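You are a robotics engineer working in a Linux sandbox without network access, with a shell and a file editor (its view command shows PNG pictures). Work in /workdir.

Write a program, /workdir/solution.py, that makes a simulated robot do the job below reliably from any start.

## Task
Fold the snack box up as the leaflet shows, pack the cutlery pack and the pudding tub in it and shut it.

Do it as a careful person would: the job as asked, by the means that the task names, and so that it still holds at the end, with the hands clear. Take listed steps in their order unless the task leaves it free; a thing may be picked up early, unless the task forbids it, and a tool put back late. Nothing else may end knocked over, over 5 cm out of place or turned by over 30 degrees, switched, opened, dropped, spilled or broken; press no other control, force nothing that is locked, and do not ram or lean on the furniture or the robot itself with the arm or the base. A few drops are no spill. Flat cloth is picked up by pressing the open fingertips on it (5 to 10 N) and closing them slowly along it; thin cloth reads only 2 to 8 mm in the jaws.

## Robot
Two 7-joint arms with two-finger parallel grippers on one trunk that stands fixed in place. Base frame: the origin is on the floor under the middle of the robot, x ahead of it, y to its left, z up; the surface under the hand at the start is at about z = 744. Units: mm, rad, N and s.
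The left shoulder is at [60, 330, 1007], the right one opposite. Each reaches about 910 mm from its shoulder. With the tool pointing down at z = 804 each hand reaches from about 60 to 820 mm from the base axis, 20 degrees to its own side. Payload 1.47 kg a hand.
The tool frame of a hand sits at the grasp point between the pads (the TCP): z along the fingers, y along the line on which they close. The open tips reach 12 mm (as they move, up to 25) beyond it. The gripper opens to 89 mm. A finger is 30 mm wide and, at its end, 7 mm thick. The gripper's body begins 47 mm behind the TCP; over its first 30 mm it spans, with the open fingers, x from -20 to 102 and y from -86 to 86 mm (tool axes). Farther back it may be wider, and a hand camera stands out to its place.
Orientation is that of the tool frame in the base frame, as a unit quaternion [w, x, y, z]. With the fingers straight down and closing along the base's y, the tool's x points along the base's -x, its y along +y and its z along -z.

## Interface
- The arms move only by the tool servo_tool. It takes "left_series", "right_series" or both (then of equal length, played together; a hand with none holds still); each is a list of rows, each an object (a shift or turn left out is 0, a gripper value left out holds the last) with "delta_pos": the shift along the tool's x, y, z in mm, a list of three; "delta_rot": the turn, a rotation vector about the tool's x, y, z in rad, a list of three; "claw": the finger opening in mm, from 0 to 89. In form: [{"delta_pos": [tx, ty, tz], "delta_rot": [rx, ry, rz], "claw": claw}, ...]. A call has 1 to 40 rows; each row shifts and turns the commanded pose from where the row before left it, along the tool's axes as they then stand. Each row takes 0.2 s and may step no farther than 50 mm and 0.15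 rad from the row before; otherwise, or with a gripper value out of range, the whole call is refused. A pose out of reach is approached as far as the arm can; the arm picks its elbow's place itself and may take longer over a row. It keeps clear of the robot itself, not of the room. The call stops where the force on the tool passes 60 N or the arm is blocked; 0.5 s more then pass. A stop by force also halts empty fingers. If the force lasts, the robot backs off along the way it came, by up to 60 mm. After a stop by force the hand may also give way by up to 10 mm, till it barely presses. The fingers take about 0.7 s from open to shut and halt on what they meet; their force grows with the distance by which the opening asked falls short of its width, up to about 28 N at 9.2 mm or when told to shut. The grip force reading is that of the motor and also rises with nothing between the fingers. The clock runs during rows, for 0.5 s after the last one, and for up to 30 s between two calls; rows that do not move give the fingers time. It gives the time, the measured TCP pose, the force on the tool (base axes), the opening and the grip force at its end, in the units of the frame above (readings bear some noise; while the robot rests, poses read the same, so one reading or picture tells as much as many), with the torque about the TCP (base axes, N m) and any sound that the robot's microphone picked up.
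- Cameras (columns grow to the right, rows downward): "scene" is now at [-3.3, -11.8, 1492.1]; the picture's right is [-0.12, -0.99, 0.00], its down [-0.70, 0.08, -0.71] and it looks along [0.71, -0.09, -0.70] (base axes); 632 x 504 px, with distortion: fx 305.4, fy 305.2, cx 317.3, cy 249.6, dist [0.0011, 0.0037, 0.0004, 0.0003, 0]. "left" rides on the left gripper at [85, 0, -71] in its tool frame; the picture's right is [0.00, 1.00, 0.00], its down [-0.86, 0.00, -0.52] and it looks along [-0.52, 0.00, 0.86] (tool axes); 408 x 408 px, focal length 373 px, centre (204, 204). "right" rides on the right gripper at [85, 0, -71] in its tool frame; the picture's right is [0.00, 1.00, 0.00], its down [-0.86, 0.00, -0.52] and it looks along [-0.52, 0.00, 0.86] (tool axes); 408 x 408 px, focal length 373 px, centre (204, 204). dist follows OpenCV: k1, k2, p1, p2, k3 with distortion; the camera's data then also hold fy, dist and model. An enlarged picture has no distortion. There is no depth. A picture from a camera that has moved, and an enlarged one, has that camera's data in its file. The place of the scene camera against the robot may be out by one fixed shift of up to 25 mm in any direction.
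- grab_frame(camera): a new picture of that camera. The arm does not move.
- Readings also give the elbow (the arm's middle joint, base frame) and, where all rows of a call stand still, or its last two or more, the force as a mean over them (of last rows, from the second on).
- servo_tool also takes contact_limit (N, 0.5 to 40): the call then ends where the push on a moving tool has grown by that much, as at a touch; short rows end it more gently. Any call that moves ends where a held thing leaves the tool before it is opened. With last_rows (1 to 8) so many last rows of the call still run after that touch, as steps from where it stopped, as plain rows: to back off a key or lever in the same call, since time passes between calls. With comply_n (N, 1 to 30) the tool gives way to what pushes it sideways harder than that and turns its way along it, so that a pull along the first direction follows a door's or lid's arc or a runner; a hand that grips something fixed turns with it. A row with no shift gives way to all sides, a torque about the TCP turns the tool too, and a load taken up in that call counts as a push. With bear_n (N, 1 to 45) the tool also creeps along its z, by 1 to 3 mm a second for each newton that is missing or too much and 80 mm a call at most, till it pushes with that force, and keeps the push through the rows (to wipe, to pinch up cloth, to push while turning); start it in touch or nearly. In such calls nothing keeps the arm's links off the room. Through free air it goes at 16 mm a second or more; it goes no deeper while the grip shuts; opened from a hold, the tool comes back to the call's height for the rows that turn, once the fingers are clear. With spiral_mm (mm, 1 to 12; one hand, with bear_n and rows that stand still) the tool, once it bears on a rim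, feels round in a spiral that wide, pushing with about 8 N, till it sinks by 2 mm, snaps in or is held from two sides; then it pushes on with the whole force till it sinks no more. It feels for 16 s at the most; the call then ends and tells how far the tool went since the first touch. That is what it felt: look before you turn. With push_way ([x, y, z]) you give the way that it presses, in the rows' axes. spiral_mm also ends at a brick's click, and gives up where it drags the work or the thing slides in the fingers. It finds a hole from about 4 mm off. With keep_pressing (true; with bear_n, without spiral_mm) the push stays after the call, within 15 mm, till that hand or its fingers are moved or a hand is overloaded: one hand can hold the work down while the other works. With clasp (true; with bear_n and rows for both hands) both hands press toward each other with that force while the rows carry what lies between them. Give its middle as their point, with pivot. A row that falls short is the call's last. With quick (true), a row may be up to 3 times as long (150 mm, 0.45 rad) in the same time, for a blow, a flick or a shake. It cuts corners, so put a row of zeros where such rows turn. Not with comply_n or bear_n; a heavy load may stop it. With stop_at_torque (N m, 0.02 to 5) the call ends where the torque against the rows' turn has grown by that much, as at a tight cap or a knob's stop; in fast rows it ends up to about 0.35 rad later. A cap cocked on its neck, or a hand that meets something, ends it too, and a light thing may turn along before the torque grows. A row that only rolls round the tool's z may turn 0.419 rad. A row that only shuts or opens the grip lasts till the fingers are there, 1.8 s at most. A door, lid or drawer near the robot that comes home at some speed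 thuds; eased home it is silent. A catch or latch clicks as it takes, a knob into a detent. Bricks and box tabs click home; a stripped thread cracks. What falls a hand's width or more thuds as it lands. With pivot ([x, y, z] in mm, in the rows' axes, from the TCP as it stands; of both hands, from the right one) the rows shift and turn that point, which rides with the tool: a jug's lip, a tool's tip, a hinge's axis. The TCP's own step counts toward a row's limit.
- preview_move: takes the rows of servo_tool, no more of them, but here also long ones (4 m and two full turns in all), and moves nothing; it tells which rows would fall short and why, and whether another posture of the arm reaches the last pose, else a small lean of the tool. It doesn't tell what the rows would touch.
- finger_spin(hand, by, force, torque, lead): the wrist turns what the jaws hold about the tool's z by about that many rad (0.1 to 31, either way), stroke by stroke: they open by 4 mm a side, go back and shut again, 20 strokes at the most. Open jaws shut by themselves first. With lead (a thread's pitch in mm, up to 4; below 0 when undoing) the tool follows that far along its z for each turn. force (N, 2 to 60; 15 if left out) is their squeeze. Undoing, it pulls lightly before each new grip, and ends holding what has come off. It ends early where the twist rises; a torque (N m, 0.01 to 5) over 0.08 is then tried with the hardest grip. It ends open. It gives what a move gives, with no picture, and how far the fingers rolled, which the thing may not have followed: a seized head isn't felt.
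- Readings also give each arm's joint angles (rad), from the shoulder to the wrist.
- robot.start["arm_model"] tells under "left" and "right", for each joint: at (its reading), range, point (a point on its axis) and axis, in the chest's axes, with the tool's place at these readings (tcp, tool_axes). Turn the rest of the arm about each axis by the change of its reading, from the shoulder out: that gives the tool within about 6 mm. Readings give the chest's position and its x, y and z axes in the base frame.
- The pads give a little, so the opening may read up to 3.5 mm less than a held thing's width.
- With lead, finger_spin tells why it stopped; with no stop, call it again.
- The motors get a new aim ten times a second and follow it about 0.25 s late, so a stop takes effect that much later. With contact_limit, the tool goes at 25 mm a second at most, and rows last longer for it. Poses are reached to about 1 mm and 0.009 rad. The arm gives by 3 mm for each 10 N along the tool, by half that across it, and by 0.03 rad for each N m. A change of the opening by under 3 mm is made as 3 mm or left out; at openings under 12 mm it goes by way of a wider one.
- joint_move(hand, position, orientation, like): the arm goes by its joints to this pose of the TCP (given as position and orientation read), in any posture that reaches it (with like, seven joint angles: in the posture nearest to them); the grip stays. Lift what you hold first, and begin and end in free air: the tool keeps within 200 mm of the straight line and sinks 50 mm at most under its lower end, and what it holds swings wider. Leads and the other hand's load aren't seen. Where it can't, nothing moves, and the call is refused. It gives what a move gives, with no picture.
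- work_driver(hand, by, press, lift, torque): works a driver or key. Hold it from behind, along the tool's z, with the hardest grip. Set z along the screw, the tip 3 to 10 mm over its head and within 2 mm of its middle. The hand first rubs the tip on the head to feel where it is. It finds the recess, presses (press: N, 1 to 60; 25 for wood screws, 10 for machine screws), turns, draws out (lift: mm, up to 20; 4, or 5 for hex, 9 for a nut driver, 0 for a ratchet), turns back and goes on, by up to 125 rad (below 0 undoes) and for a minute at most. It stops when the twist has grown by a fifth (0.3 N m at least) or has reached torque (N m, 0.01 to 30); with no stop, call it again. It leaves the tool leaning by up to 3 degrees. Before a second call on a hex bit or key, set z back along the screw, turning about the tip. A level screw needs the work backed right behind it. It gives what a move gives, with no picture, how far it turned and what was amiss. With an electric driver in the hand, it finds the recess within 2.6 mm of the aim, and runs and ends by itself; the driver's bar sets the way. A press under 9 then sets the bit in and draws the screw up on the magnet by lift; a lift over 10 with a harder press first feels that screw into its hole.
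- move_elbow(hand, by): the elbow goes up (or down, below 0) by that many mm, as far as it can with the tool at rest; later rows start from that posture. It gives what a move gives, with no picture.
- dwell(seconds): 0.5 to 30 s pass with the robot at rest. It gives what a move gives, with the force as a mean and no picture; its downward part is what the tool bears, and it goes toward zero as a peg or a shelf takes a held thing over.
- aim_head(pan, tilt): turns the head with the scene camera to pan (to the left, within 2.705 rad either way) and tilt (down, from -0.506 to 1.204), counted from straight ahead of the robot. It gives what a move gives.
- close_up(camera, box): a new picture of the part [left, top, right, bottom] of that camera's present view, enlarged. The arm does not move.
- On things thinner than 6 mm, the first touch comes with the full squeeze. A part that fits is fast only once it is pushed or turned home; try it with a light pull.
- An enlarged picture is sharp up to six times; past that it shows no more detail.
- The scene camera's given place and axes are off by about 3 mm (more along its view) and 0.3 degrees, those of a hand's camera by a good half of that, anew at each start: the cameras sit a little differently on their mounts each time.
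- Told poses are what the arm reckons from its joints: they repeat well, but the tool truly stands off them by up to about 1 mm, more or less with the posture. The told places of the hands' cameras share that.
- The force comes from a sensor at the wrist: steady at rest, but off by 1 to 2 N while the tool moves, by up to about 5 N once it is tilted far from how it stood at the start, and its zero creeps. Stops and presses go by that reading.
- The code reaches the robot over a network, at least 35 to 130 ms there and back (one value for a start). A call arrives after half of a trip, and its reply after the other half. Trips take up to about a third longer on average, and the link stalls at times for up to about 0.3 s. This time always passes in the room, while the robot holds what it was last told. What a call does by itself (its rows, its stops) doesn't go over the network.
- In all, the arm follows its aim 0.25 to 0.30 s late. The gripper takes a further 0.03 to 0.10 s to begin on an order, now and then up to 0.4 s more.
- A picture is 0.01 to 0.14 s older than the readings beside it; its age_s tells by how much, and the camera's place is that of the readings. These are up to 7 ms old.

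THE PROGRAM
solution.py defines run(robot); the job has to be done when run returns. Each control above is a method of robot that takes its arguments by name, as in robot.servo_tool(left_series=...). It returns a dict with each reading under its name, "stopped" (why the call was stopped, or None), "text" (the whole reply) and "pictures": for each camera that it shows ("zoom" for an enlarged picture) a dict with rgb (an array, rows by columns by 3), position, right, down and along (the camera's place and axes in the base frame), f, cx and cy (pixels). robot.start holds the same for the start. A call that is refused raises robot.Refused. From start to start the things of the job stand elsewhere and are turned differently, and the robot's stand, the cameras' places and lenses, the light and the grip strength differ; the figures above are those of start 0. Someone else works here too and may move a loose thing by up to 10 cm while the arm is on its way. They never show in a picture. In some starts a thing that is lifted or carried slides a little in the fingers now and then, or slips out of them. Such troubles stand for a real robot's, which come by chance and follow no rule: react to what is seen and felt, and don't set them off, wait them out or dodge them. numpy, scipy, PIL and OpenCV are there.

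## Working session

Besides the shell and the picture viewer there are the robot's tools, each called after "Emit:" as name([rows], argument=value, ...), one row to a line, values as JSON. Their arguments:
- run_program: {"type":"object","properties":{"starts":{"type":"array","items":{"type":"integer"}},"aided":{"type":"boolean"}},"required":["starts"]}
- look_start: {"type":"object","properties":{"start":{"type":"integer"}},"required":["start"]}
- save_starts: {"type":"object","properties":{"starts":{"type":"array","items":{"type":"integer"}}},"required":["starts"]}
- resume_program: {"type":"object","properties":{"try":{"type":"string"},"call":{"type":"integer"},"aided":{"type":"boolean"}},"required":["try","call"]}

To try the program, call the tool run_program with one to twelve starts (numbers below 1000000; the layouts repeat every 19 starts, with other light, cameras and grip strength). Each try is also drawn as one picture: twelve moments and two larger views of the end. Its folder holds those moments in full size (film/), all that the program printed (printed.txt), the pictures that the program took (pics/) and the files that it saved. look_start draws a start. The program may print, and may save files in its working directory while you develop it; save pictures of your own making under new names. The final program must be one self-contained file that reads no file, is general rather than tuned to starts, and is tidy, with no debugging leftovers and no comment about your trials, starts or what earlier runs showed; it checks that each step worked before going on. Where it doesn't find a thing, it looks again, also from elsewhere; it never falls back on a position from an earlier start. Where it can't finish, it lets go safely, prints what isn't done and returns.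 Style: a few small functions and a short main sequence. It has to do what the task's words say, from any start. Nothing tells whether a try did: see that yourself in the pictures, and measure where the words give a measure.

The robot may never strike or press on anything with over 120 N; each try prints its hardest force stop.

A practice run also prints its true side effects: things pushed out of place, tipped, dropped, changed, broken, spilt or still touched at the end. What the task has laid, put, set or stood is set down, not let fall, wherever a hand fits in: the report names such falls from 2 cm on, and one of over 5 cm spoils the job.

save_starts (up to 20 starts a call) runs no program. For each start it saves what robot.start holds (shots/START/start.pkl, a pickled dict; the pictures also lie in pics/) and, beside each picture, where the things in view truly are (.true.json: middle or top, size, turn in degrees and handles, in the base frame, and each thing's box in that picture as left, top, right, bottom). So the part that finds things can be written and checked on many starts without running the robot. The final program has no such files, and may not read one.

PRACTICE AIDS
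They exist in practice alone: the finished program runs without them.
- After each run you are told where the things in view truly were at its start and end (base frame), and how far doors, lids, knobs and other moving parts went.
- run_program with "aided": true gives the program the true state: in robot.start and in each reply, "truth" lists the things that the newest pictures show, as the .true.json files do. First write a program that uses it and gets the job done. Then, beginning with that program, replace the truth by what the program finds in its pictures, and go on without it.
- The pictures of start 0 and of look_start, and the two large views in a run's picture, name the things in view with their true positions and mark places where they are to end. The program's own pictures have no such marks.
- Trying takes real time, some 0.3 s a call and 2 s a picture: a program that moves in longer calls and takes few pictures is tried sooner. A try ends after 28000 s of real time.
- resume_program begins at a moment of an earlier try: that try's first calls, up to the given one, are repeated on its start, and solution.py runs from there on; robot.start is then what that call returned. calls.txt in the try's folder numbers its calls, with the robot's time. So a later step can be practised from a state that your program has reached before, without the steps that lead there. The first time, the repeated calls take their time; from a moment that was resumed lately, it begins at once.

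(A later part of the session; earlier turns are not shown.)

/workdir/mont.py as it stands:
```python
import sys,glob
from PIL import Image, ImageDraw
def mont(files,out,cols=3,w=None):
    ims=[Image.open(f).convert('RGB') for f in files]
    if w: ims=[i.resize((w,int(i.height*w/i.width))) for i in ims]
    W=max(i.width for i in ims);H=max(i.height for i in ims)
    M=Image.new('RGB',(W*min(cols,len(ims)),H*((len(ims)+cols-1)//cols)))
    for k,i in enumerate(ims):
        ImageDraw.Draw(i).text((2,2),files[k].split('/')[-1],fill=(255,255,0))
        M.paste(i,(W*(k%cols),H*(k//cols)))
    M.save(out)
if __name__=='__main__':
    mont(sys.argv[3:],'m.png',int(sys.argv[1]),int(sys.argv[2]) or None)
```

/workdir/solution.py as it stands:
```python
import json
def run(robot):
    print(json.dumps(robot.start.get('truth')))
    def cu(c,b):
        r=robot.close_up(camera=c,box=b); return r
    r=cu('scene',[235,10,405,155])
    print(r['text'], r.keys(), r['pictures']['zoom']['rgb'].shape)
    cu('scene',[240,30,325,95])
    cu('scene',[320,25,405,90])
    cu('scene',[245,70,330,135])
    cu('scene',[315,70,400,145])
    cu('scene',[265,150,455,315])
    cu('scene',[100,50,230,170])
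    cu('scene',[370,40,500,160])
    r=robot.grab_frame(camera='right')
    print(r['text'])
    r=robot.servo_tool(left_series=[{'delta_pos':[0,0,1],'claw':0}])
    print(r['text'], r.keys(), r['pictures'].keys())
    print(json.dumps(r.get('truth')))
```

View /workdir/m.png

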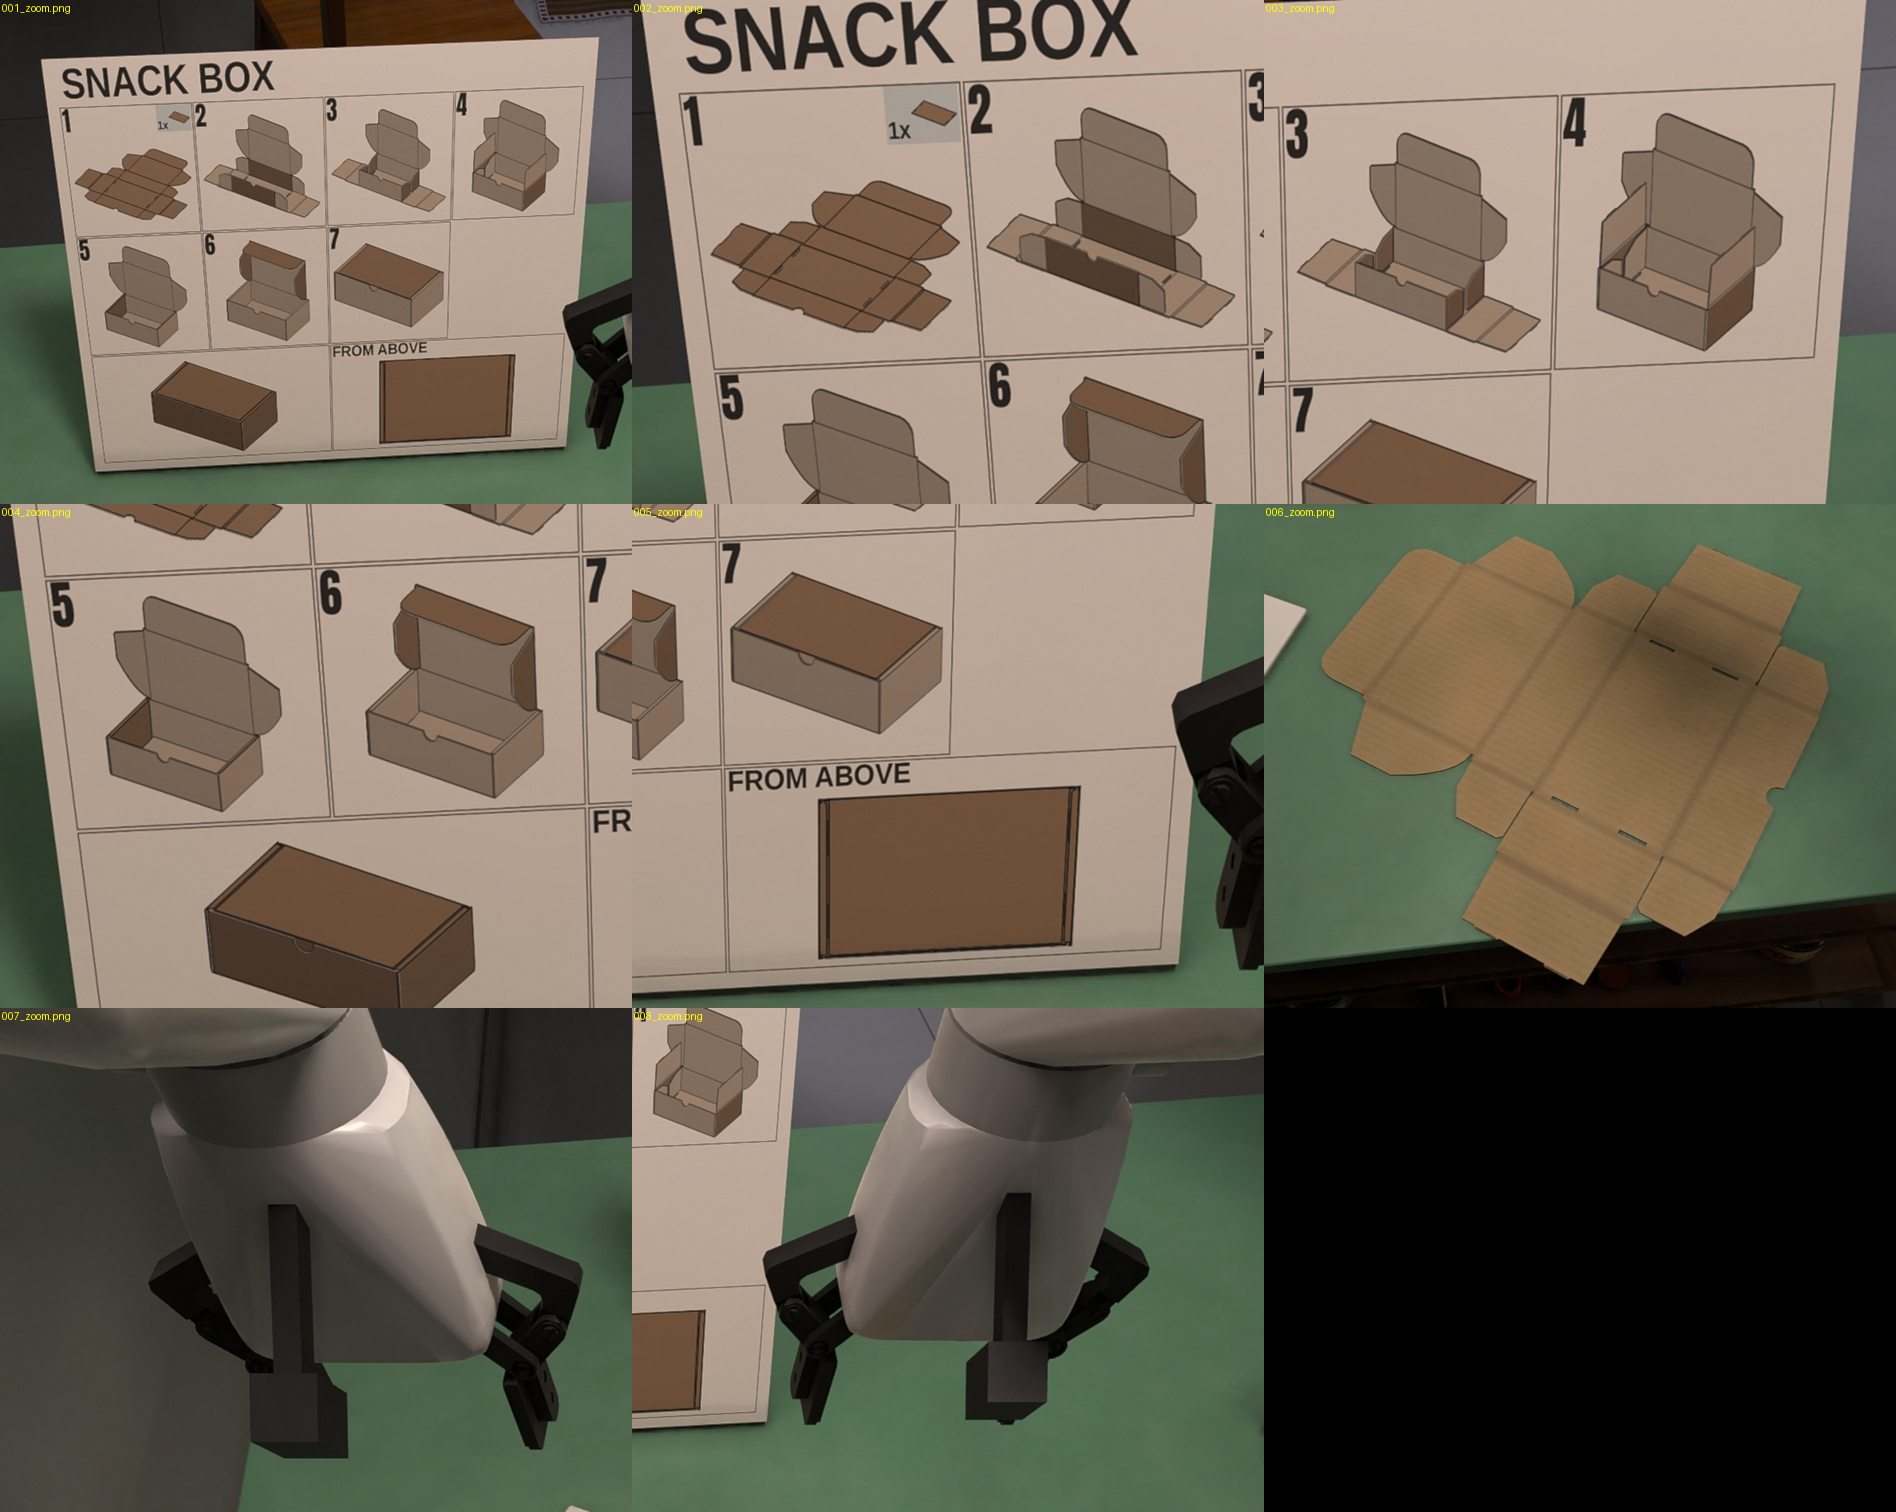

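```bash
cd /workdir; cat > rect.py <<'E'
import json,numpy as np,cv2
c=json.load(open('runs/002_start9/pics/006_zoom.json'));im=cv2.imread('runs/002_start9/pics/006_zoom.png')
print(c)
s=2.5
U,V=np.meshgrid(np.arange(-260,260,1/s),np.arange(320,-150,-1/s))
a=np.radians(-30.7)
P=np.stack([439+U*np.cos(a)-V*np.sin(a),-170+U*np.sin(a)+V*np.cos(a),743+0*U],-1)-c['position']
z=P@c['along'];x=P@c['right']/z*c['f']+c['cx'];y=P@c['down']/z*c['f']+c['cy']
o=cv2.remap(im,x.astype('f4'),y.astype('f4'),cv2.INTER_CUBIC)
cv2.imwrite('m.png',o)
E
python3 rect.py; python3 - <<'E'
import json,numpy as np,collections
D=collections.defaultdict(list)
for s in range(19):
    d={}
    for c in ['scene','left','right']:
        for t in json.load(open(f'/workdir/shots/{s}/pics/000_{c}.true.json'))['things']: d[t['name']]=t
    b=d['snack box'];a=np.radians(b['yaw']);R=np.array([[np.cos(a),np.sin(a),0],[-np.sin(a),np.cos(a),0],[0,0,1]])
    for n,t in d.items():
        if 'pivot' in t:
            D[n].append(np.r_[R@(np.array(t['pivot'])-b['centre']),R@(np.array(t['centre'])-b['centre']),R@(np.array(t.get('handles',[b['centre']])[0])-b['centre'])])
for n in sorted(D): print(n,len(D[n]),np.mean(D[n],0).round(1))
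E
for g in egl osmesa; do MUJOCO_GL=$g python3 -c "
import mujoco
m=mujoco.MjModel.from_xml_string('<mujoco><worldbody><geom size=\"1\"/></worldbody></mujoco>');r=mujoco.Renderer(m);print('ok')" 2>&1 | tail -1; done; python3 -c "import matplotlib; print('mpl')"; python3 -c "import numba"
```

```text
{'position': [-24.8, 0.2, 1466.2], 'right': [0.0027, -1.0, 0.0], 'down': [-0.8766, -0.0024, -0.4811], 'along': [0.4811, 0.0013, -0.8766], 'f': 980.8, 'cx': 185.6, 'cy': 304.5, 'age_s': 0.016}
snack box back wall 17 [ 0.  58.4  0.   0.2 89.5  0.   0.   0.   0. ]
snack box front wall 19 [ -0.1 -58.6   0.1  -0.1 -89.3   0.1   0.    0.    0. ]
snack box left back ear 11 [ -98.4   90.     0.  -124.5   87.8    0.  -145.    83.9    0. ]
snack box left front ear 14 [-9.840e+01 -9.040e+01  1.000e-01 -1.243e+02 -8.810e+01  1.000e-01
 -1.448e+02 -8.420e+01  1.000e-01]
snack box left inner wall 14 [-1.677e+02 -1.000e-01  0.000e+00 -1.983e+02 -1.000e-01  0.000e+00
 -2.211e+02 -0.000e+00  0.000e+00]
snack box left lid wing 4 [ -93.2  176.8    0.  -116.9  178.7    0.  -139.1  190.7    0. ]
snack box left outer wall 14 [-100.8   -0.     0.  -131.9   -0.     0.     0.     0.     0. ]
snack box left wall top 14 [-162.9   -0.3    0.  -165.3   -0.2    0.     0.     0.     0. ]
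snack box lid 7 [  0.4 120.7   0.    0.3 178.    0.    0.    0.    0. ]
snack box right back ear 14 [ 98.5  90.1   0.  124.4  87.8   0.  144.9  83.9   0. ]
snack box right front ear 19 [ 9.840e+01 -9.010e+01  1.000e-01  1.244e+02 -8.810e+01  1.000e-01
  1.449e+02 -8.410e+01  1.000e-01]
snack box right inner wall 15 [ 1.677e+02 -2.000e-01  1.000e-01  1.981e+02 -2.000e-01  1.000e-01
  2.211e+02 -2.000e-01  0.000e+00]
snack box right lid wing 8 [ 92.8 176.9   0.  116.  179.1   0.  138.6 191.4   0. ]
snack box right outer wall 19 [ 1.009e+02 -1.000e-01  0.000e+00  1.320e+02 -1.000e-01  0.000e+00
  0.000e+00  0.000e+00  0.000e+00]
snack box right wall top 19 [ 1.628e+02 -3.000e-01  1.000e-01  1.653e+02 -0.000e+00  1.000e-01
  0.000e+00  0.000e+00  0.000e+00]
snack box tuck flap 1 [  1.1 235.    0.    1.6 263.    0.    2.  284.    0. ]
AttributeError: 'NoneType' object has no attribute 'eglQueryString'
AttributeError: 'NoneType' object has no attribute 'glGetError'Traceback (most recent call last):
  File "<string>", line 1, in <module>
    import matplotlib; print('mpl')
    ^^^^^^^^^^^^^^^^^
ModuleNotFoundError: No module named 'matplotlib'
Traceback (most recent call last):
  File "<string>", line 1, in <module>
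    import numba
ModuleNotFoundError: No module named 'numba'
```

View /workdir/m.png

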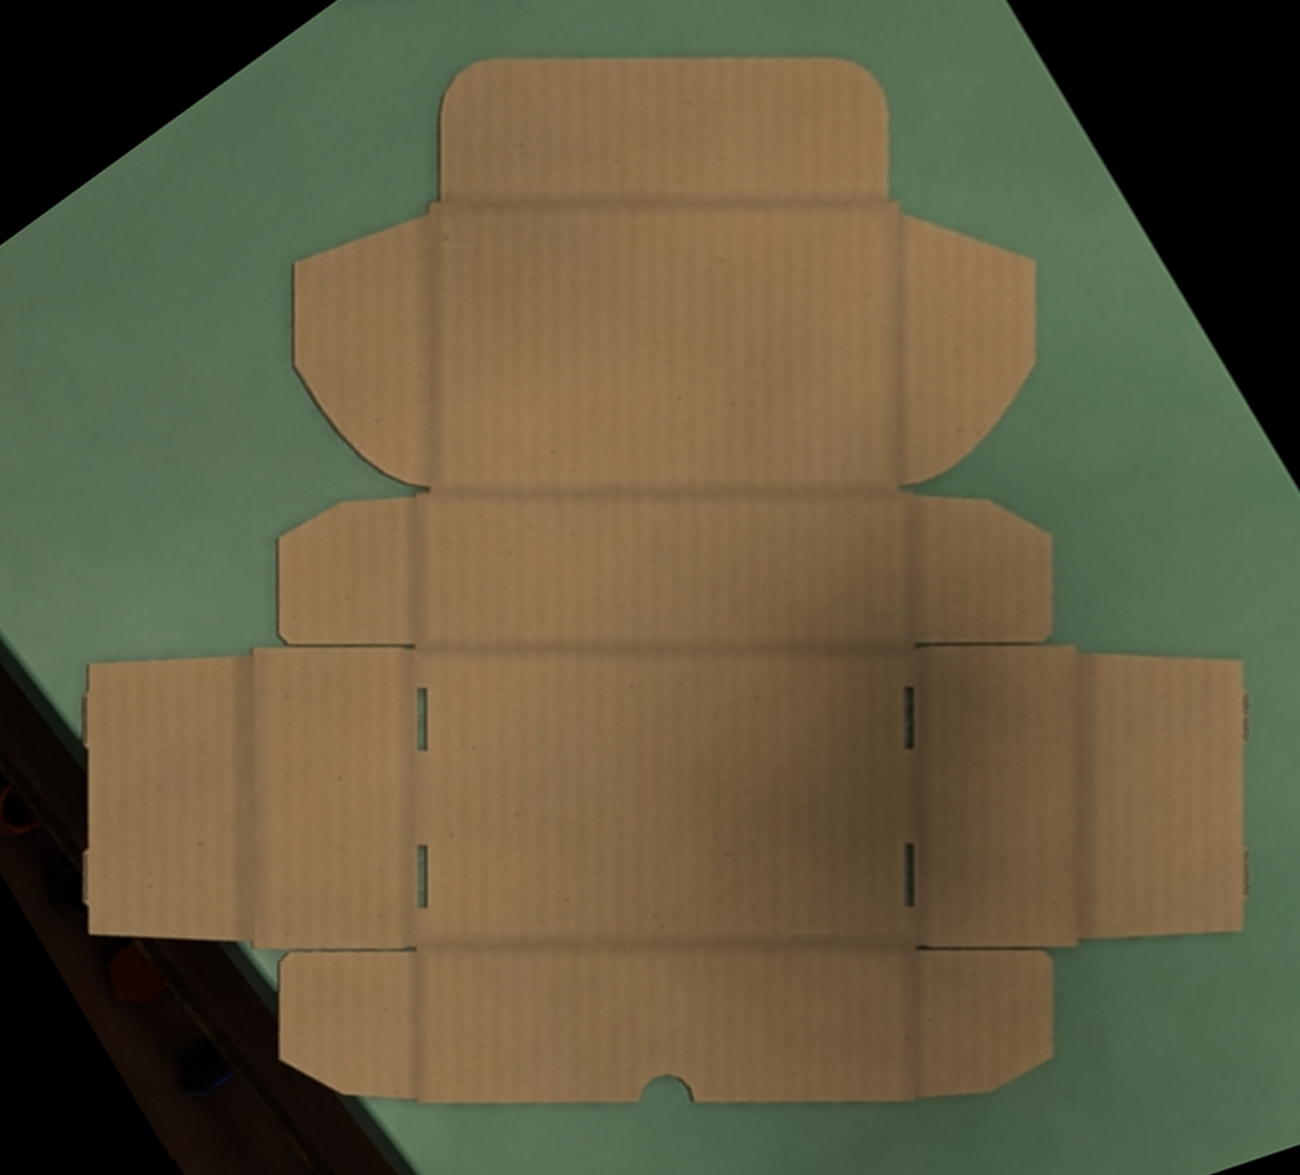

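```bash
cd /workdir; cat > lib0.py <<'E'
import json, math, numpy as np
from scipy.spatial.transform import Rotation as Rot
A=lambda *a: np.array(a,float)
def unit(v): v=np.asarray(v,float); return v/np.linalg.norm(v)
def rot(ax,deg): return Rot.from_rotvec(unit(ax)*math.radians(deg)).as_matrix()
X,Y,Z=np.eye(3)
def tool(z,x):
    z=unit(z); x=unit(np.asarray(x,float)-z*np.dot(x,z)); return np.stack([x,np.cross(z,x),z],1)
DOWN=tool(-Z,-X)
def tipz(w): return math.sqrt(55**2-(w/2-9)**2)-30.0
class Bot:
    def __init__(s,robot):
        s.r=robot; s.last=robot.start; s.cmd={}; s.T={}; s.note(robot.start)
        for h in('left','right'): s.sync(h)
    def note(s,r):
        if 'left_position' in r: s.last=r
        for t in r.get('truth',[]): s.T[t['name'].replace('snack box ','')]=t
        s.cur={t['name'].replace('snack box ',''):t for t in r.get('truth',[])}
        return r
    def pose(s,h):
        q=s.last[h+'_orientation']; return A(*s.last[h+'_position']),Rot.from_quat(q[1:]+q[:1]).as_matrix()
    def sync(s,h): s.cmd[h]=s.pose(h)
    def F(s,h): return A(*s.last[h+'_wrist_force'])
    def go(s,step=40,turn=0.14,**kw):
        paths={h:kw.pop(h) for h in('left','right') if h in kw}
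        paths={h:(p if isinstance(p,list) else [p]) for h,p in paths.items()}
        rows={h:[] for h in paths}
        for k in range(max(map(len,paths.values()))):
            goal={h:p[min(k,len(p)-1)] for h,p in paths.items()}
            n=1
            for h,g in goal.items():
                p,R=s.cmd[h]
                n=max(n,math.ceil(np.linalg.norm(g[0]-p)/step),math.ceil(Rot.from_matrix(R.T@g[1]).magnitude()/turn))
            for h,g in goal.items():
                p,R=s.cmd[h]; dp=(g[0]-p)/n; rv=Rot.from_matrix(R.T@g[1]).as_rotvec()/n
                for i in range(n):
                    row={'delta_pos':(R.T@dp).tolist(),'delta_rot':rv.tolist()}
                    if len(g)>2: row['claw']=g[2]
                    rows[h].append(row); R=R@Rot.from_rotvec(rv).as_matrix()
                s.cmd[h]=(g[0],g[1])
        N=len(next(iter(rows.values())))
        for i in range(0,N,40):
            r=s.note(s.r.servo_tool(**{h+'_series':v[i:i+40] for h,v in rows.items()},**kw))
            if r['stopped']:
                print('STOP',r['stopped'])
                for h in paths: s.sync(h)
                break
        return r
    def show(s,tag):
        o=tag+' t=%.1f'%s.last['t']
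        for h in('left','right'):
            p=s.pose(h)[0]
            o+=f" | {h[0]} {p.round(1)} e{(p-s.cmd[h][0]).round(1)} F{s.F(h)} w{s.last[h+'_gripper_width']}"
        print(o)
        ex=[k for k in s.last if 'sound' in k or 'hear' in k]
        for k in ex: print('   ',k,s.last[k])
        print('    ',{n:t['now'] for n,t in s.cur.items() if abs(t.get('now',0))>0.4},[ (t['centre'],t['yaw'],t['tilt']) for n,t in s.cur.items() if n=='snack box'])
    def zoom(s,P,half=60,cam='scene'):
        c=s.r.start['pictures'].get(cam) if cam=='scene' else None
        if c is None: c=s.r.grab_frame(camera=cam)['pictures'][cam]; 
        if cam=='scene': s.r.start['pictures'][cam]=c
        d=P-c['position']; z=d@c['along']; x=d@c['right']/z*c['f']+c['cx']; y=d@c['down']/z*c['f']+c['cy']
        H,W=c['rgb'].shape[:2]; a=half/z*c['f']; b=a*H/W
        return s.note(s.r.close_up(camera=cam,box=[int(max(0,x-a)),int(max(0,y-b)),int(min(W,x+a)),int(min(H,y+b))]))
E
cat lib0.py - > solution.py <<'E'
def run(robot):
    b=Bot(robot)
    c=robot.start['pictures']['scene']
    al=A(*c['along']);dn=A(*c['down']);rt=A(*c['right'])
    P=A(*c['position'])+al*600
    b.go(left=(A(400,300,1050),DOWN))
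    for R in (tool(-rt,dn),tool(-rt,al)):
      for w in (89,30,0):
        b.go(right=(P,R,w)); b.go(right=[(P,R,w)]*4); b.show('view'); print(b.last['right_orientation'])
        b.zoom(P-R[:,2]*20,100)
        if w==30: b.zoom(P-R[:,2]*120,220)
    b.go(right=(A(450,-300,950),DOWN,0))
    C=A(*b.T['snack box']['centre'])
    b.go(right=(C+A(0,0,45),DOWN,0)); b.show('above')
    b.go(right=(C+A(0,0,15),DOWN),step=1,contact_limit=3); b.show('touch'); print(b.last['text'])
    p=b.pose('right')[0]
    for dz in (-1,-2,-3,-3,-3,-4,-2,0,2):
        b.go(right=(p+A(0,0,dz),DOWN)); b.show('dz %d'%dz)
    b.go(right=(p+A(0,0,-3),DOWN)); b.show('dz')
    b.go(left=(A(400,200,1050),DOWN)); b.show('other')
    b.note(robot.dwell(seconds=3)); b.show('dwell')
    b.go(right=(p+A(-30,0,-3),DOWN),step=5); b.show('drag')
    b.go(right=(p+A(-30,0,-3),rot(Z,20)@DOWN),turn=.05); b.show('turn')
    b.go(right=(p+A(-30,0,30),DOWN),step=5); b.show('up')
E
```

```text
(no output)
```

Emit:
run_program(starts=[10], aided=true)

```text
start 10: the program ran to its end; ended at 56 s after 39 calls; force stops 0; side effects: none; picture: runs/003_start10/film.png
truly, at the start (base frame, mm): snack box middle [490.0, -201.0, 739.0], turned -92.0 degrees; cutlery pack middle [656.0, 57.0, 755.0], turned 11.0 degrees; snack box inside top [494.0, -201.0, 740.0], turned -92.0 degrees; pudding tub middle [751.0, 156.0, 764.0], turned -77.0 degrees; snack box right outer wall middle [484.0, -333.0, 739.0], turned to -0.0 degrees (shut 90.0, open 0.0); snack box right back ear middle [572.0, -329.0, 739.0], turned to 0.0 degrees (shut 90.0, open 0.0); snack box right wall top middle [483.0, -366.0, 739.0], turned to -0.0 degrees (shut 90.0, open 0.0); snack box back wall middle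 [579.0, -205.0, 739.0], turned to -0.0 degrees (shut 90.0, open 0.0); snack box right inner wall middle [481.0, -399.0, 739.0], turned to 0.0 degrees (shut 90.0, open 0.0); snack box right front ear middle [397.0, -321.0, 739.0], turned to -0.0 degrees (shut 90.0, open 0.0); snack box right lid wing middle [664.0, -324.0, 739.0], turned to 0.0 degrees (shut 90.0, open 0.0); snack box front wall middle [401.0, -197.0, 739.0], turned to 0.0 degrees (shut 90.0, open 0.0); snack box lid middle [668.0, -209.0, 739.0], turned to 0.0 degrees (shut 90.0, open 0.0); snack box left inner wall middle [498.0, -3.0, 739.0], turned to 0.0 degrees (shut 90.0, open 0.0); snack box left back ear middle [583.0, -80.0, 739.0], turned to 0.0 degrees (shut 90.0, open 0.0); snack box left outer wall middle [496.0, -69.0, 739.0], turned to -0.0 degrees (shut 90.0, open 0.0)
truly, at the end (base frame, mm): snack box middle [490.0, -201.0, 739.0], turned -92.0 degrees; cutlery pack middle [656.0, 57.0, 755.0], turned 11.0 degrees; snack box inside top [494.0, -201.0, 740.0], turned -92.0 degrees; pudding tub middle [751.0, 156.0, 764.0], turned -77.0 degrees; snack box left inner wall middle [498.0, -3.0, 739.0], turned to 0.0 degrees (shut 90.0, open 0.0); snack box left wall top middle [497.0, -36.0, 739.0], turned to 0.0 degrees (shut 90.0, open 0.0); snack box left front ear middle [407.0, -73.0, 739.0], turned to -0.0 degrees (shut 90.0, open 0.0); snack box left outer wall middle [496.0, -69.0, 739.0], turned to -0.0 degrees (shut 90.0, open 0.0); white kitchen board middle [681.0, 104.0, 742.0], turned -77.0 degrees
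truly, parts that move: snack box right outer wall turns from 90 (shut) to 0 (open) degrees: -0 at the start, -0 to -0 on the way, -0 at the end; snack box right back ear turns from 90 (shut) to 0 (open) degrees: 0 at the start, 0 to 0 on the way, 0 at the end; snack box right wall top turns from 90 (shut) to 0 (open) degrees: -0 at the start, -0 to -0 on the way, -0 at the end; snack box back wall turns from 90 (shut) to 0 (open) degrees: -0 at the start, -0 to -0 on the way, -0 at the end; snack box right inner wall turns from 90 (shut) to 0 (open) degrees: 0 at the start, 0 to 0 on the way, 0 at the end; snack box right front ear turns from 90 (shut) to 0 (open) degrees: -0 at the start, -0 to -0 on the way, -0 at the end; snack box right lid wing turns from 90 (shut) to 0 (open) degrees: 0 at the start, 0 to 0 on the way, 0 at the end; snack box front wall turns from 90 (shut) to 0 (open) degrees: 0 at the start, 0 to 0 on the way, 0 at the end
 0.1] w88.8 | r [  92.6 -143.7 1171.9] e[-40.4   6.8 364.8] F[-0.3  0.1  0.2] w0.0
     {} [([490.0, -201.0, 739.0], -92.0, 0)]
dz -3 t=39.8 | l [ 399.7  299.7 1050.1] e[-0.3 -0.3  0.1] F[-0.4  0.   0.2] w88.8 | r [  92.6 -143.7 1171.9] e[-40.4   6.8 364.8] F[-0.4 -0.1  0.5] w0.0
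     {} [([490.0, -201.0, 739.0], -92.0, 0)]
dz -3 t=40.6 | l [ 399.7  299.7 1050.1] e[-0.3 -0.3  0.1] F[-0.1  0.   0.2] w88.8 | r [  92.6 -143.7 1171.9] e[-40.4   6.8 364.8] F[-0.2 -0.3  0.5] w0.0
     {} [([490.0, -201.0, 739.0], -92.0, 0)]
dz -4 t=41.5 | l [ 399.7  299.7 1050.1] e[-0.3 -0.3  0.1] F[-0.3  0.   0.1] w88.8 | r [  91.5 -143.4 1172.1] e[-41.5   7.1 366. ] F[-0.1 -0.4  0.2] w0.0
     {} [([490.0, -201.0, 739.0], -92.0, 0)]
dz -2 t=42.4 | l [ 399.7  299.7 1050.1] e[-0.3 -0.3  0.1] F[-0.1 -0.2  0.1] w88.8 | r [  92.7 -143.2 1172. ] e[-40.3   7.3 363.9] F[-0.2 -0.4  0.2] w0.0
     {} [([490.0, -201.0, 739.0], -92.0, 0)]
dz 0 t=43.3 | l [ 399.7  299.7 1050.1] e[-0.3 -0.3  0.1] F[-0.2  0.2  0.2] w88.8 | r [  95.  -143.8 1173. ] e[-38.    6.7 362.9] F[-0.1 -0.2  0.6] w0.0
     {} [([490.0, -201.0, 739.0], -92.0, 0)]
dz 2 t=44.1 | l [ 399.7  299.7 1050.1] e[-0.3 -0.3  0.1] F[-0.3 -0.1  0.3] w88.8 | r [  96.9 -144.  1173.2] e[-36.1   6.5 361.1] F[-0.3 -0.1  0.3] w0.0
     {} [([490.0, -201.0, 739.0], -92.0, 0)]
dz t=45.0 | l [ 399.7  299.8 1050.1] e[-0.3 -0.2  0.1] F[-0.1  0.1  0.3] w88.8 | r [  92.5 -143.2 1171.7] e[-40.5   7.3 364.6] F[-0.3  0.   0.5] w0.0
     {} [([490.0, -201.0, 739.0], -92.0, 0)]
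other t=46.3 | l [ 400.5  200.1 1050.6] e[0.5 0.1 0.6] F[0.3 0.4 0.7] w88.8 | r [  92.4 -143.1 1171.8] e[-40.6   7.4 364.7] F[-0.2 -0.3  0.5] w0.0
     {} [([490.0, -201.0, 739.0], -92.0, 0)]
dwell t=49.9 | l [ 400.2  200.  1049.8] e[ 0.2  0.  -0.2] F[-0.1  0.   0.3] w88.8 | r [  92.5 -143.2 1171.7] e[-40.5   7.3 364.6] F[-0.1 -0.4  0.3] w0.0
     {} [([490.0, -201.0, 739.0], -92.0, 0)]
drag t=51.8 | l [ 400.2  199.9 1049.8] e[ 0.2 -0.1 -0.2] F[-0.2  0.   0.4] w88.8 | r [  84.  -145.4 1200.7] e[-19.    5.1 393.6] F[-0.4 -0.1  0.3] w0.0
     {} [([490.0, -201.0, 739.0], -92.0, 0)]
turn t=53.9 | l [ 400.3  199.9 1049.8] e[ 0.3 -0.1 -0.2] F[-0.1  0.   0.3] w88.8 | r [  84.5 -145.6 1200.6] e[-18.5   4.9 393.5] F[-0.1 -0.4  0.5] w0.0
     {} [([490.0, -201.0, 739.0], -92.0, 0)]
up t=56.0 | l [ 400.3  199.9 1049.8] e[ 0.3 -0.1 -0.2] F[ 0.1 -0.1  0.1] w88.8 | r [ 116.2 -150.6 1209.1] e[ 1.32e+01 -1.00e-01  3.69e+02] F[-0.2 -0.2  0.3] w0.0
     {} [([490.0, -201.0, 739.0], -92.0, 0)]
```

```bash
cd /workdir; D=$(ls -d runs/* | tail -1); cat $D/printed.txt; python3 mont.py 3 0 $D/pics/*zoom.png
```

```text
view t=6.7 | l [ 399.7  299.7 1050.1] e[-0.3 -0.3  0.1] F[0.1 0.  0.1] w88.8 | r [ 363.6  -62.5 1015.5] e[-0.   0.4 -0. ] F[-0.1 -0.6  0.5] w88.8
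     {} [([490.0, -201.0, 739.0], -92.0, 0)]
[0.28, -0.192, 0.681, 0.649]
view t=9.6 | l [ 399.7  299.7 1050.1] e[-0.3 -0.3  0.1] F[ 0.  -0.1 -0.1] w88.8 | r [ 363.6  -62.5 1015.5] e[-0.   0.4 -0. ] F[ 0.2 -0.5  0.2] w30.0
     {} [([490.0, -201.0, 739.0], -92.0, 0)]
[0.28, -0.192, 0.681, 0.649]
view t=12.7 | l [ 399.7  299.7 1050.1] e[-0.3 -0.3  0.1] F[0.3 0.  0.3] w88.8 | r [ 363.6  -62.5 1015.5] e[-0.   0.4 -0. ] F[ 0.3 -0.8  0.4] w0.0
     {} [([490.0, -201.0, 739.0], -92.0, 0)]
[0.28, -0.192, 0.681, 0.649]
view t=15.6 | l [ 399.7  299.7 1050.1] e[-0.3 -0.3  0.1] F[-0.1 -0.2  0.4] w88.8 | r [ 363.4  -61.7 1016.4] e[-0.2  1.2  0.9] F[-0.3 -0.4  0.8] w88.8
     {} [([490.0, -201.0, 739.0], -92.0, 0)]
[0.362, -0.279, 0.652, 0.605]
view t=18.6 | l [ 399.7  299.7 1050.1] e[-0.3 -0.3  0.1] F[-0.2 -0.2  0.1] w88.8 | r [ 363.4  -61.7 1016.4] e[-0.2  1.2  0.9] F[ 0.  -0.3  0.6] w29.6
     {} [([490.0, -201.0, 739.0], -92.0, 0)]
[0.362, -0.279, 0.652, 0.605]
view t=21.6 | l [ 399.7  299.7 1050.1] e[-0.3 -0.3  0.1] F[ 0.  -0.3  0.1] w88.8 | r [ 363.4  -61.7 1016.4] e[-0.2  1.2  0.9] F[-0.2 -0.2  0.5] w0.0
     {} [([490.0, -201.0, 739.0], -92.0, 0)]
[0.362, -0.279, 0.652, 0.605]
above t=27.8 | l [ 399.8  299.7 1050. ] e[-0.2 -0.3  0. ] F[-0.5  0.2 -0.1] w88.8 | r [ 161.5 -154.4  817.2] e[-328.5   46.6   33.2] F[-0.8 -0.4  0.2] w0.0
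     {} [([490.0, -201.0, 739.0], -92.0, 0)]
touch t=34.5 | l [ 399.7  299.7 1050.1] e[-0.3 -0.3  0.1] F[-0.4  0.2  0.3] w88.8 | r [ 133.  -150.5  810.1] e[-357.    50.5   56.1] F[ 0.  -0.1  0.4] w0.0
     {} [([490.0, -201.0, 739.0], -92.0, 0)]
t: 34.5
left_position: [399.7, 299.7, 1050.1]
left_orientation: [0.0, 0.0, 1.0, 0.0]
left_wrist_force: [-0.4, 0.2, 0.3]
left_ft_torque: [-0.02, -0.07, 0.0]
left_gripper_width: 88.8
left_grasp_force: 0.2
left_joint angles: [0.565, -0.513, -0.374, 2.244, -0.185, 1.382, -2.871]
left_elbow: [-15.2, 400.1, 1285.9]
right_position: [133.0, -150.5, 810.1]
right_orientation: [-0.602, 0.002, 0.794, 0.083]
right_wrist_force: [0.0, -0.1, 0.4]
right_ft_torque: [-0.01, -0.09, -0.02]
right_gripper_width: 0.0
right_grasp_force: 22.4
right_joint angles: [2.098, -1.386, -1.962, 2.52, -0.443, 1.429, -2.059]
right_elbow: [248.9, -557.9, 1041.1]
right joints allow a turn about the tool's z of: [5.934, -1.396]
chest position: [0.0, 0.0, 1007.0]
chest axes: [[1.0, 0.0, 0.0], [0.0, 1.0, 0.0], [0.0, 0.0, 1.0]]
head pan, tilt: [-0.134, 0.888]
dz -1 t=37.1 | l [ 399.7  299.7 1050.1] e[-0.3 -0.3  0.1] F[-0.3  0.2  0.1] w88.8 | r [  93.3 -143.7 1173.1] e[-39.7   6.8 364. ] F[-0.1 -0.2  0.7] w0.0
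     {} [([490.0, -201.0, 739.0], -92.0, 0)]
dz -2 t=38.0 | l [ 399.7  299.8 1050.1] e[-0.3 -0.2  0.1] F[-0.5  0.2  0.2] w88.8 | r [  93.6 -143.6 1171.8] e[-39.4   6.9 363.7] F[ 0.  -0.3  0.1] w0.0
     {} [([490.0, -201.0, 739.0], -92.0, 0)]
dz -3 t=38.9 | l [ 399.7  299.7 1050.1] e[-0.3 -0.3  0.1] F[ 0.  -0.1  0.1] w88.8 | r [  92.6 -143.7 1171.9] e[-40.4   6.8 364.8] F[-0.3  0.1  0.2] w0.0
     {} [([490.0, -201.0, 739.0], -92.0, 0)]
dz -3 t=39.8 | l [ 399.7  299.7 1050.1] e[-0.3 -0.3  0.1] F[-0.4  0.   0.2] w88.8 | r [  92.6 -143.7 1171.9] e[-40.4   6.8 364.8] F[-0.4 -0.1  0.5] w0.0
     {} [([490.0, -201.0, 739.0], -92.0, 0)]
dz -3 t=40.6 | l [ 399.7  299.7 1050.1] e[-0.3 -0.3  0.1] F[-0.1  0.   0.2] w88.8 | r [  92.6 -143.7 1171.9] e[-40.4   6.8 364.8] F[-0.2 -0.3  0.5] w0.0
     {} [([490.0, -201.0, 739.0], -92.0, 0)]
dz -4 t=41.5 | l [ 399.7  299.7 1050.1] e[-0.3 -0.3  0.1] F[-0.3  0.   0.1] w88.8 | r [  91.5 -143.4 1172.1] e[-41.5   7.1 366. ] F[-0.1 -0.4  0.2] w0.0
     {} [([490.0, -201.0, 739.0], -92.0, 0)]
dz -2 t=42.4 | l [ 399.7  299.7 1050.1] e[-0.3 -0.3  0.1] F[-0.1 -0.2  0.1] w88.8 | r [  92.7 -143.2 1172. ] e[-40.3   7.3 363.9] F[-0.2 -0.4  0.2] w0.0
     {} [([490.0, -201.0, 739.0], -92.0, 0)]
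dz 0 t=43.3 | l [ 399.7  299.7 1050.1] e[-0.3 -0.3  0.1] F[-0.2  0.2  0.2] w88.8 | r [  95.  -143.8 1173. ] e[-38.    6.7 362.9] F[-0.1 -0.2  0.6] w0.0
     {} [([490.0, -201.0, 739.0], -92.0, 0)]
dz 2 t=44.1 | l [ 399.7  299.7 1050.1] e[-0.3 -0.3  0.1] F[-0.3 -0.1  0.3] w88.8 | r [  96.9 -144.  1173.2] e[-36.1   6.5 361.1] F[-0.3 -0.1  0.3] w0.0
     {} [([490.0, -201.0, 739.0], -92.0, 0)]
dz t=45.0 | l [ 399.7  299.8 1050.1] e[-0.3 -0.2  0.1] F[-0.1  0.1  0.3] w88.8 | r [  92.5 -143.2 1171.7] e[-40.5   7.3 364.6] F[-0.3  0.   0.5] w0.0
     {} [([490.0, -201.0, 739.0], -92.0, 0)]
other t=46.3 | l [ 400.5  200.1 1050.6] e[0.5 0.1 0.6] F[0.3 0.4 0.7] w88.8 | r [  92.4 -143.1 1171.8] e[-40.6   7.4 364.7] F[-0.2 -0.3  0.5] w0.0
     {} [([490.0, -201.0, 739.0], -92.0, 0)]
dwell t=49.9 | l [ 400.2  200.  1049.8] e[ 0.2  0.  -0.2] F[-0.1  0.   0.3] w88.8 | r [  92.5 -143.2 1171.7] e[-40.5   7.3 364.6] F[-0.1 -0.4  0.3] w0.0
     {} [([490.0, -201.0, 739.0], -92.0, 0)]
drag t=51.8 | l [ 400.2  199.9 1049.8] e[ 0.2 -0.1 -0.2] F[-0.2  0.   0.4] w88.8 | r [  84.  -145.4 1200.7] e[-19.    5.1 393.6] F[-0.4 -0.1  0.3] w0.0
     {} [([490.0, -201.0, 739.0], -92.0, 0)]
turn t=53.9 | l [ 400.3  199.9 1049.8] e[ 0.3 -0.1 -0.2] F[-0.1  0.   0.3] w88.8 | r [  84.5 -145.6 1200.6] e[-18.5   4.9 393.5] F[-0.1 -0.4  0.5] w0.0
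     {} [([490.0, -201.0, 739.0], -92.0, 0)]
up t=56.0 | l [ 400.3  199.9 1049.8] e[ 0.3 -0.1 -0.2] F[ 0.1 -0.1  0.1] w88.8 | r [ 116.2 -150.6 1209.1] e[ 1.32e+01 -1.00e-01  3.69e+02] F[-0.2 -0.2  0.3] w0.0
     {} [([490.0, -201.0, 739.0], -92.0, 0)]
```

View /workdir/m.png

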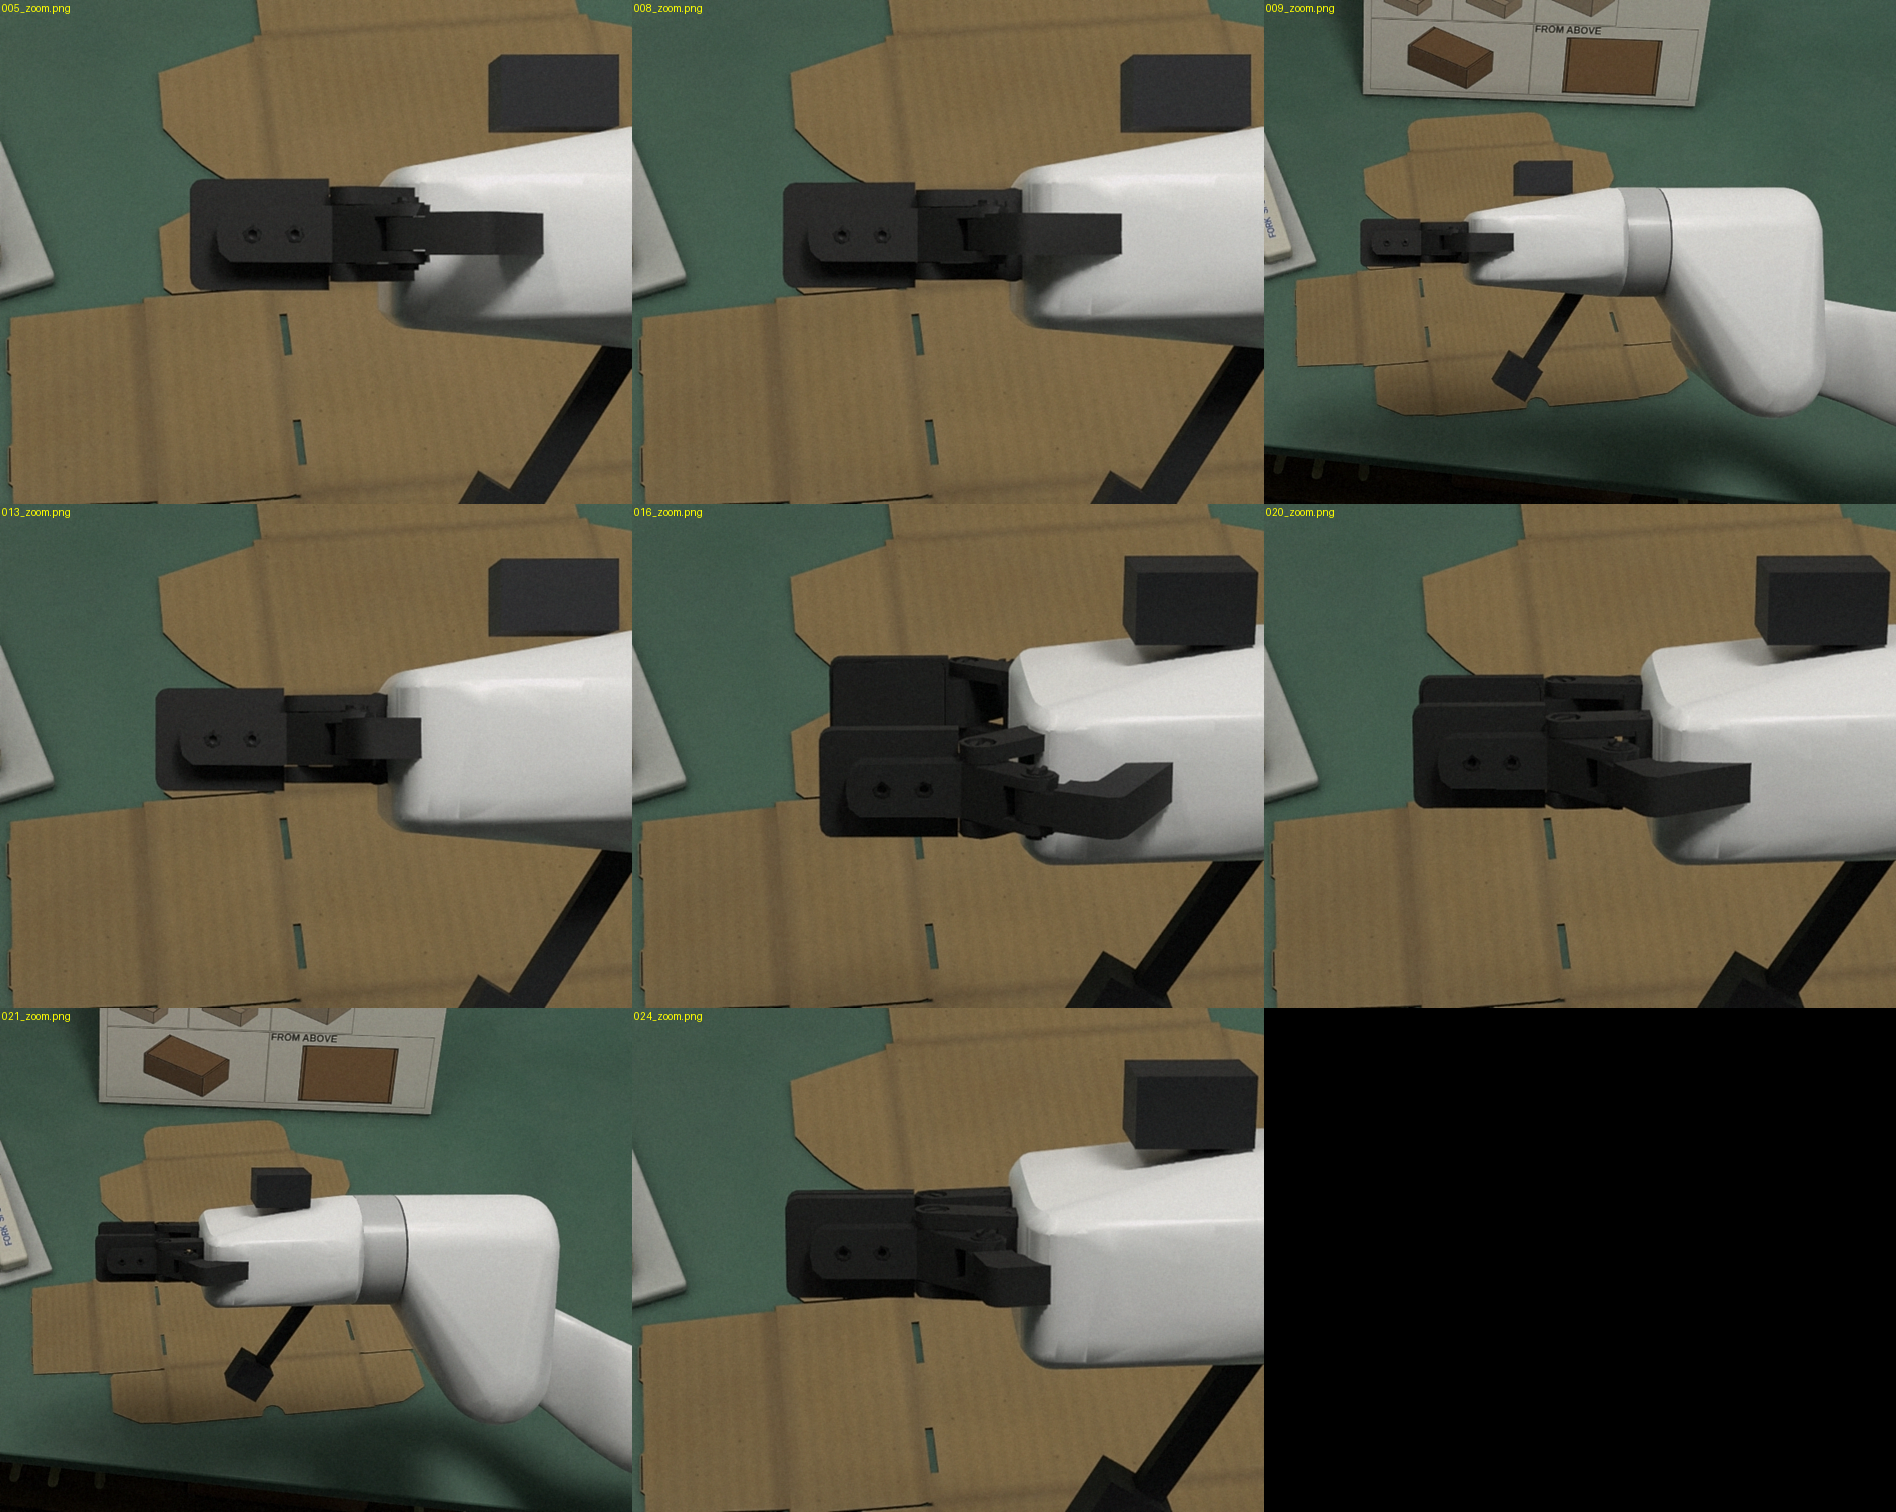

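```bash
cd /workdir; python3 - <<'E'
s=open('lib0.py').read()
s=s.replace("""                break
        return r""","""                break
        for h in paths:
            p,R=s.pose(h)
            if np.linalg.norm(p-s.cmd[h][0])>15 or Rot.from_matrix(R.T@s.cmd[h][1]).magnitude()>0.1:
                s.show('SHORT'); print(r['text']); raise RuntimeError('short')
        return r""")
open('lib0.py','w').write(s)
E
cat lib0.py - > solution.py <<'E'
def run(robot):
    b=Bot(robot)
    c=robot.start['pictures']['scene']
    al=A(*c['along']);dn=A(*c['down']);rt=A(*c['right'])
    P=A(*c['position'])+al*600
    b.go(left=(A(400,300,1050),DOWN))
    b.go(right=(P,tool(-rt,dn)))
    for R in (tool(-rt,-al),):
      for w in (89,30,0):
        b.go(right=(P,R,w)); b.go(right=[(P,R,w)]*4)
        b.zoom(P-R[:,2]*20,110)
        if w==30: b.zoom(P-R[:,2]*120,220)
    b.go(right=(A(450,-300,950),DOWN,0))
    b.note(robot.grab_frame(camera='scene'))
    C=A(*b.T['snack box']['centre'])
    b.go(right=(C+A(0,0,45),DOWN,0)); b.show('above')
    b.go(right=(C+A(0,0,15),DOWN),step=1,contact_limit=3); b.show('touch'); print(b.last['text'])
    p=b.pose('right')[0]
    for dz in (0,-1,-2,-3,-3,-3,-4,-2,0,2):
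        b.go(right=(p+A(0,0,dz),DOWN)); b.show('dz %d'%dz)
    b.sync('right')
    b.go(right=(p+A(0,0,-3),DOWN)); b.show('dz')
    b.go(left=(A(400,200,1050),DOWN)); b.show('other')
    b.note(robot.dwell(seconds=3)); b.show('dwell')
    b.go(right=(p+A(-30,0,-3),DOWN),step=5); b.show('drag')
    b.go(right=(p+A(-30,0,-3),rot(Z,-20)@DOWN),turn=.05); b.show('turn')
    b.go(right=(p+A(-30,0,30),rot(Z,-20)@DOWN),step=5); b.show('up')
    print('.'*2000)
E
```

```text
(no output)
```

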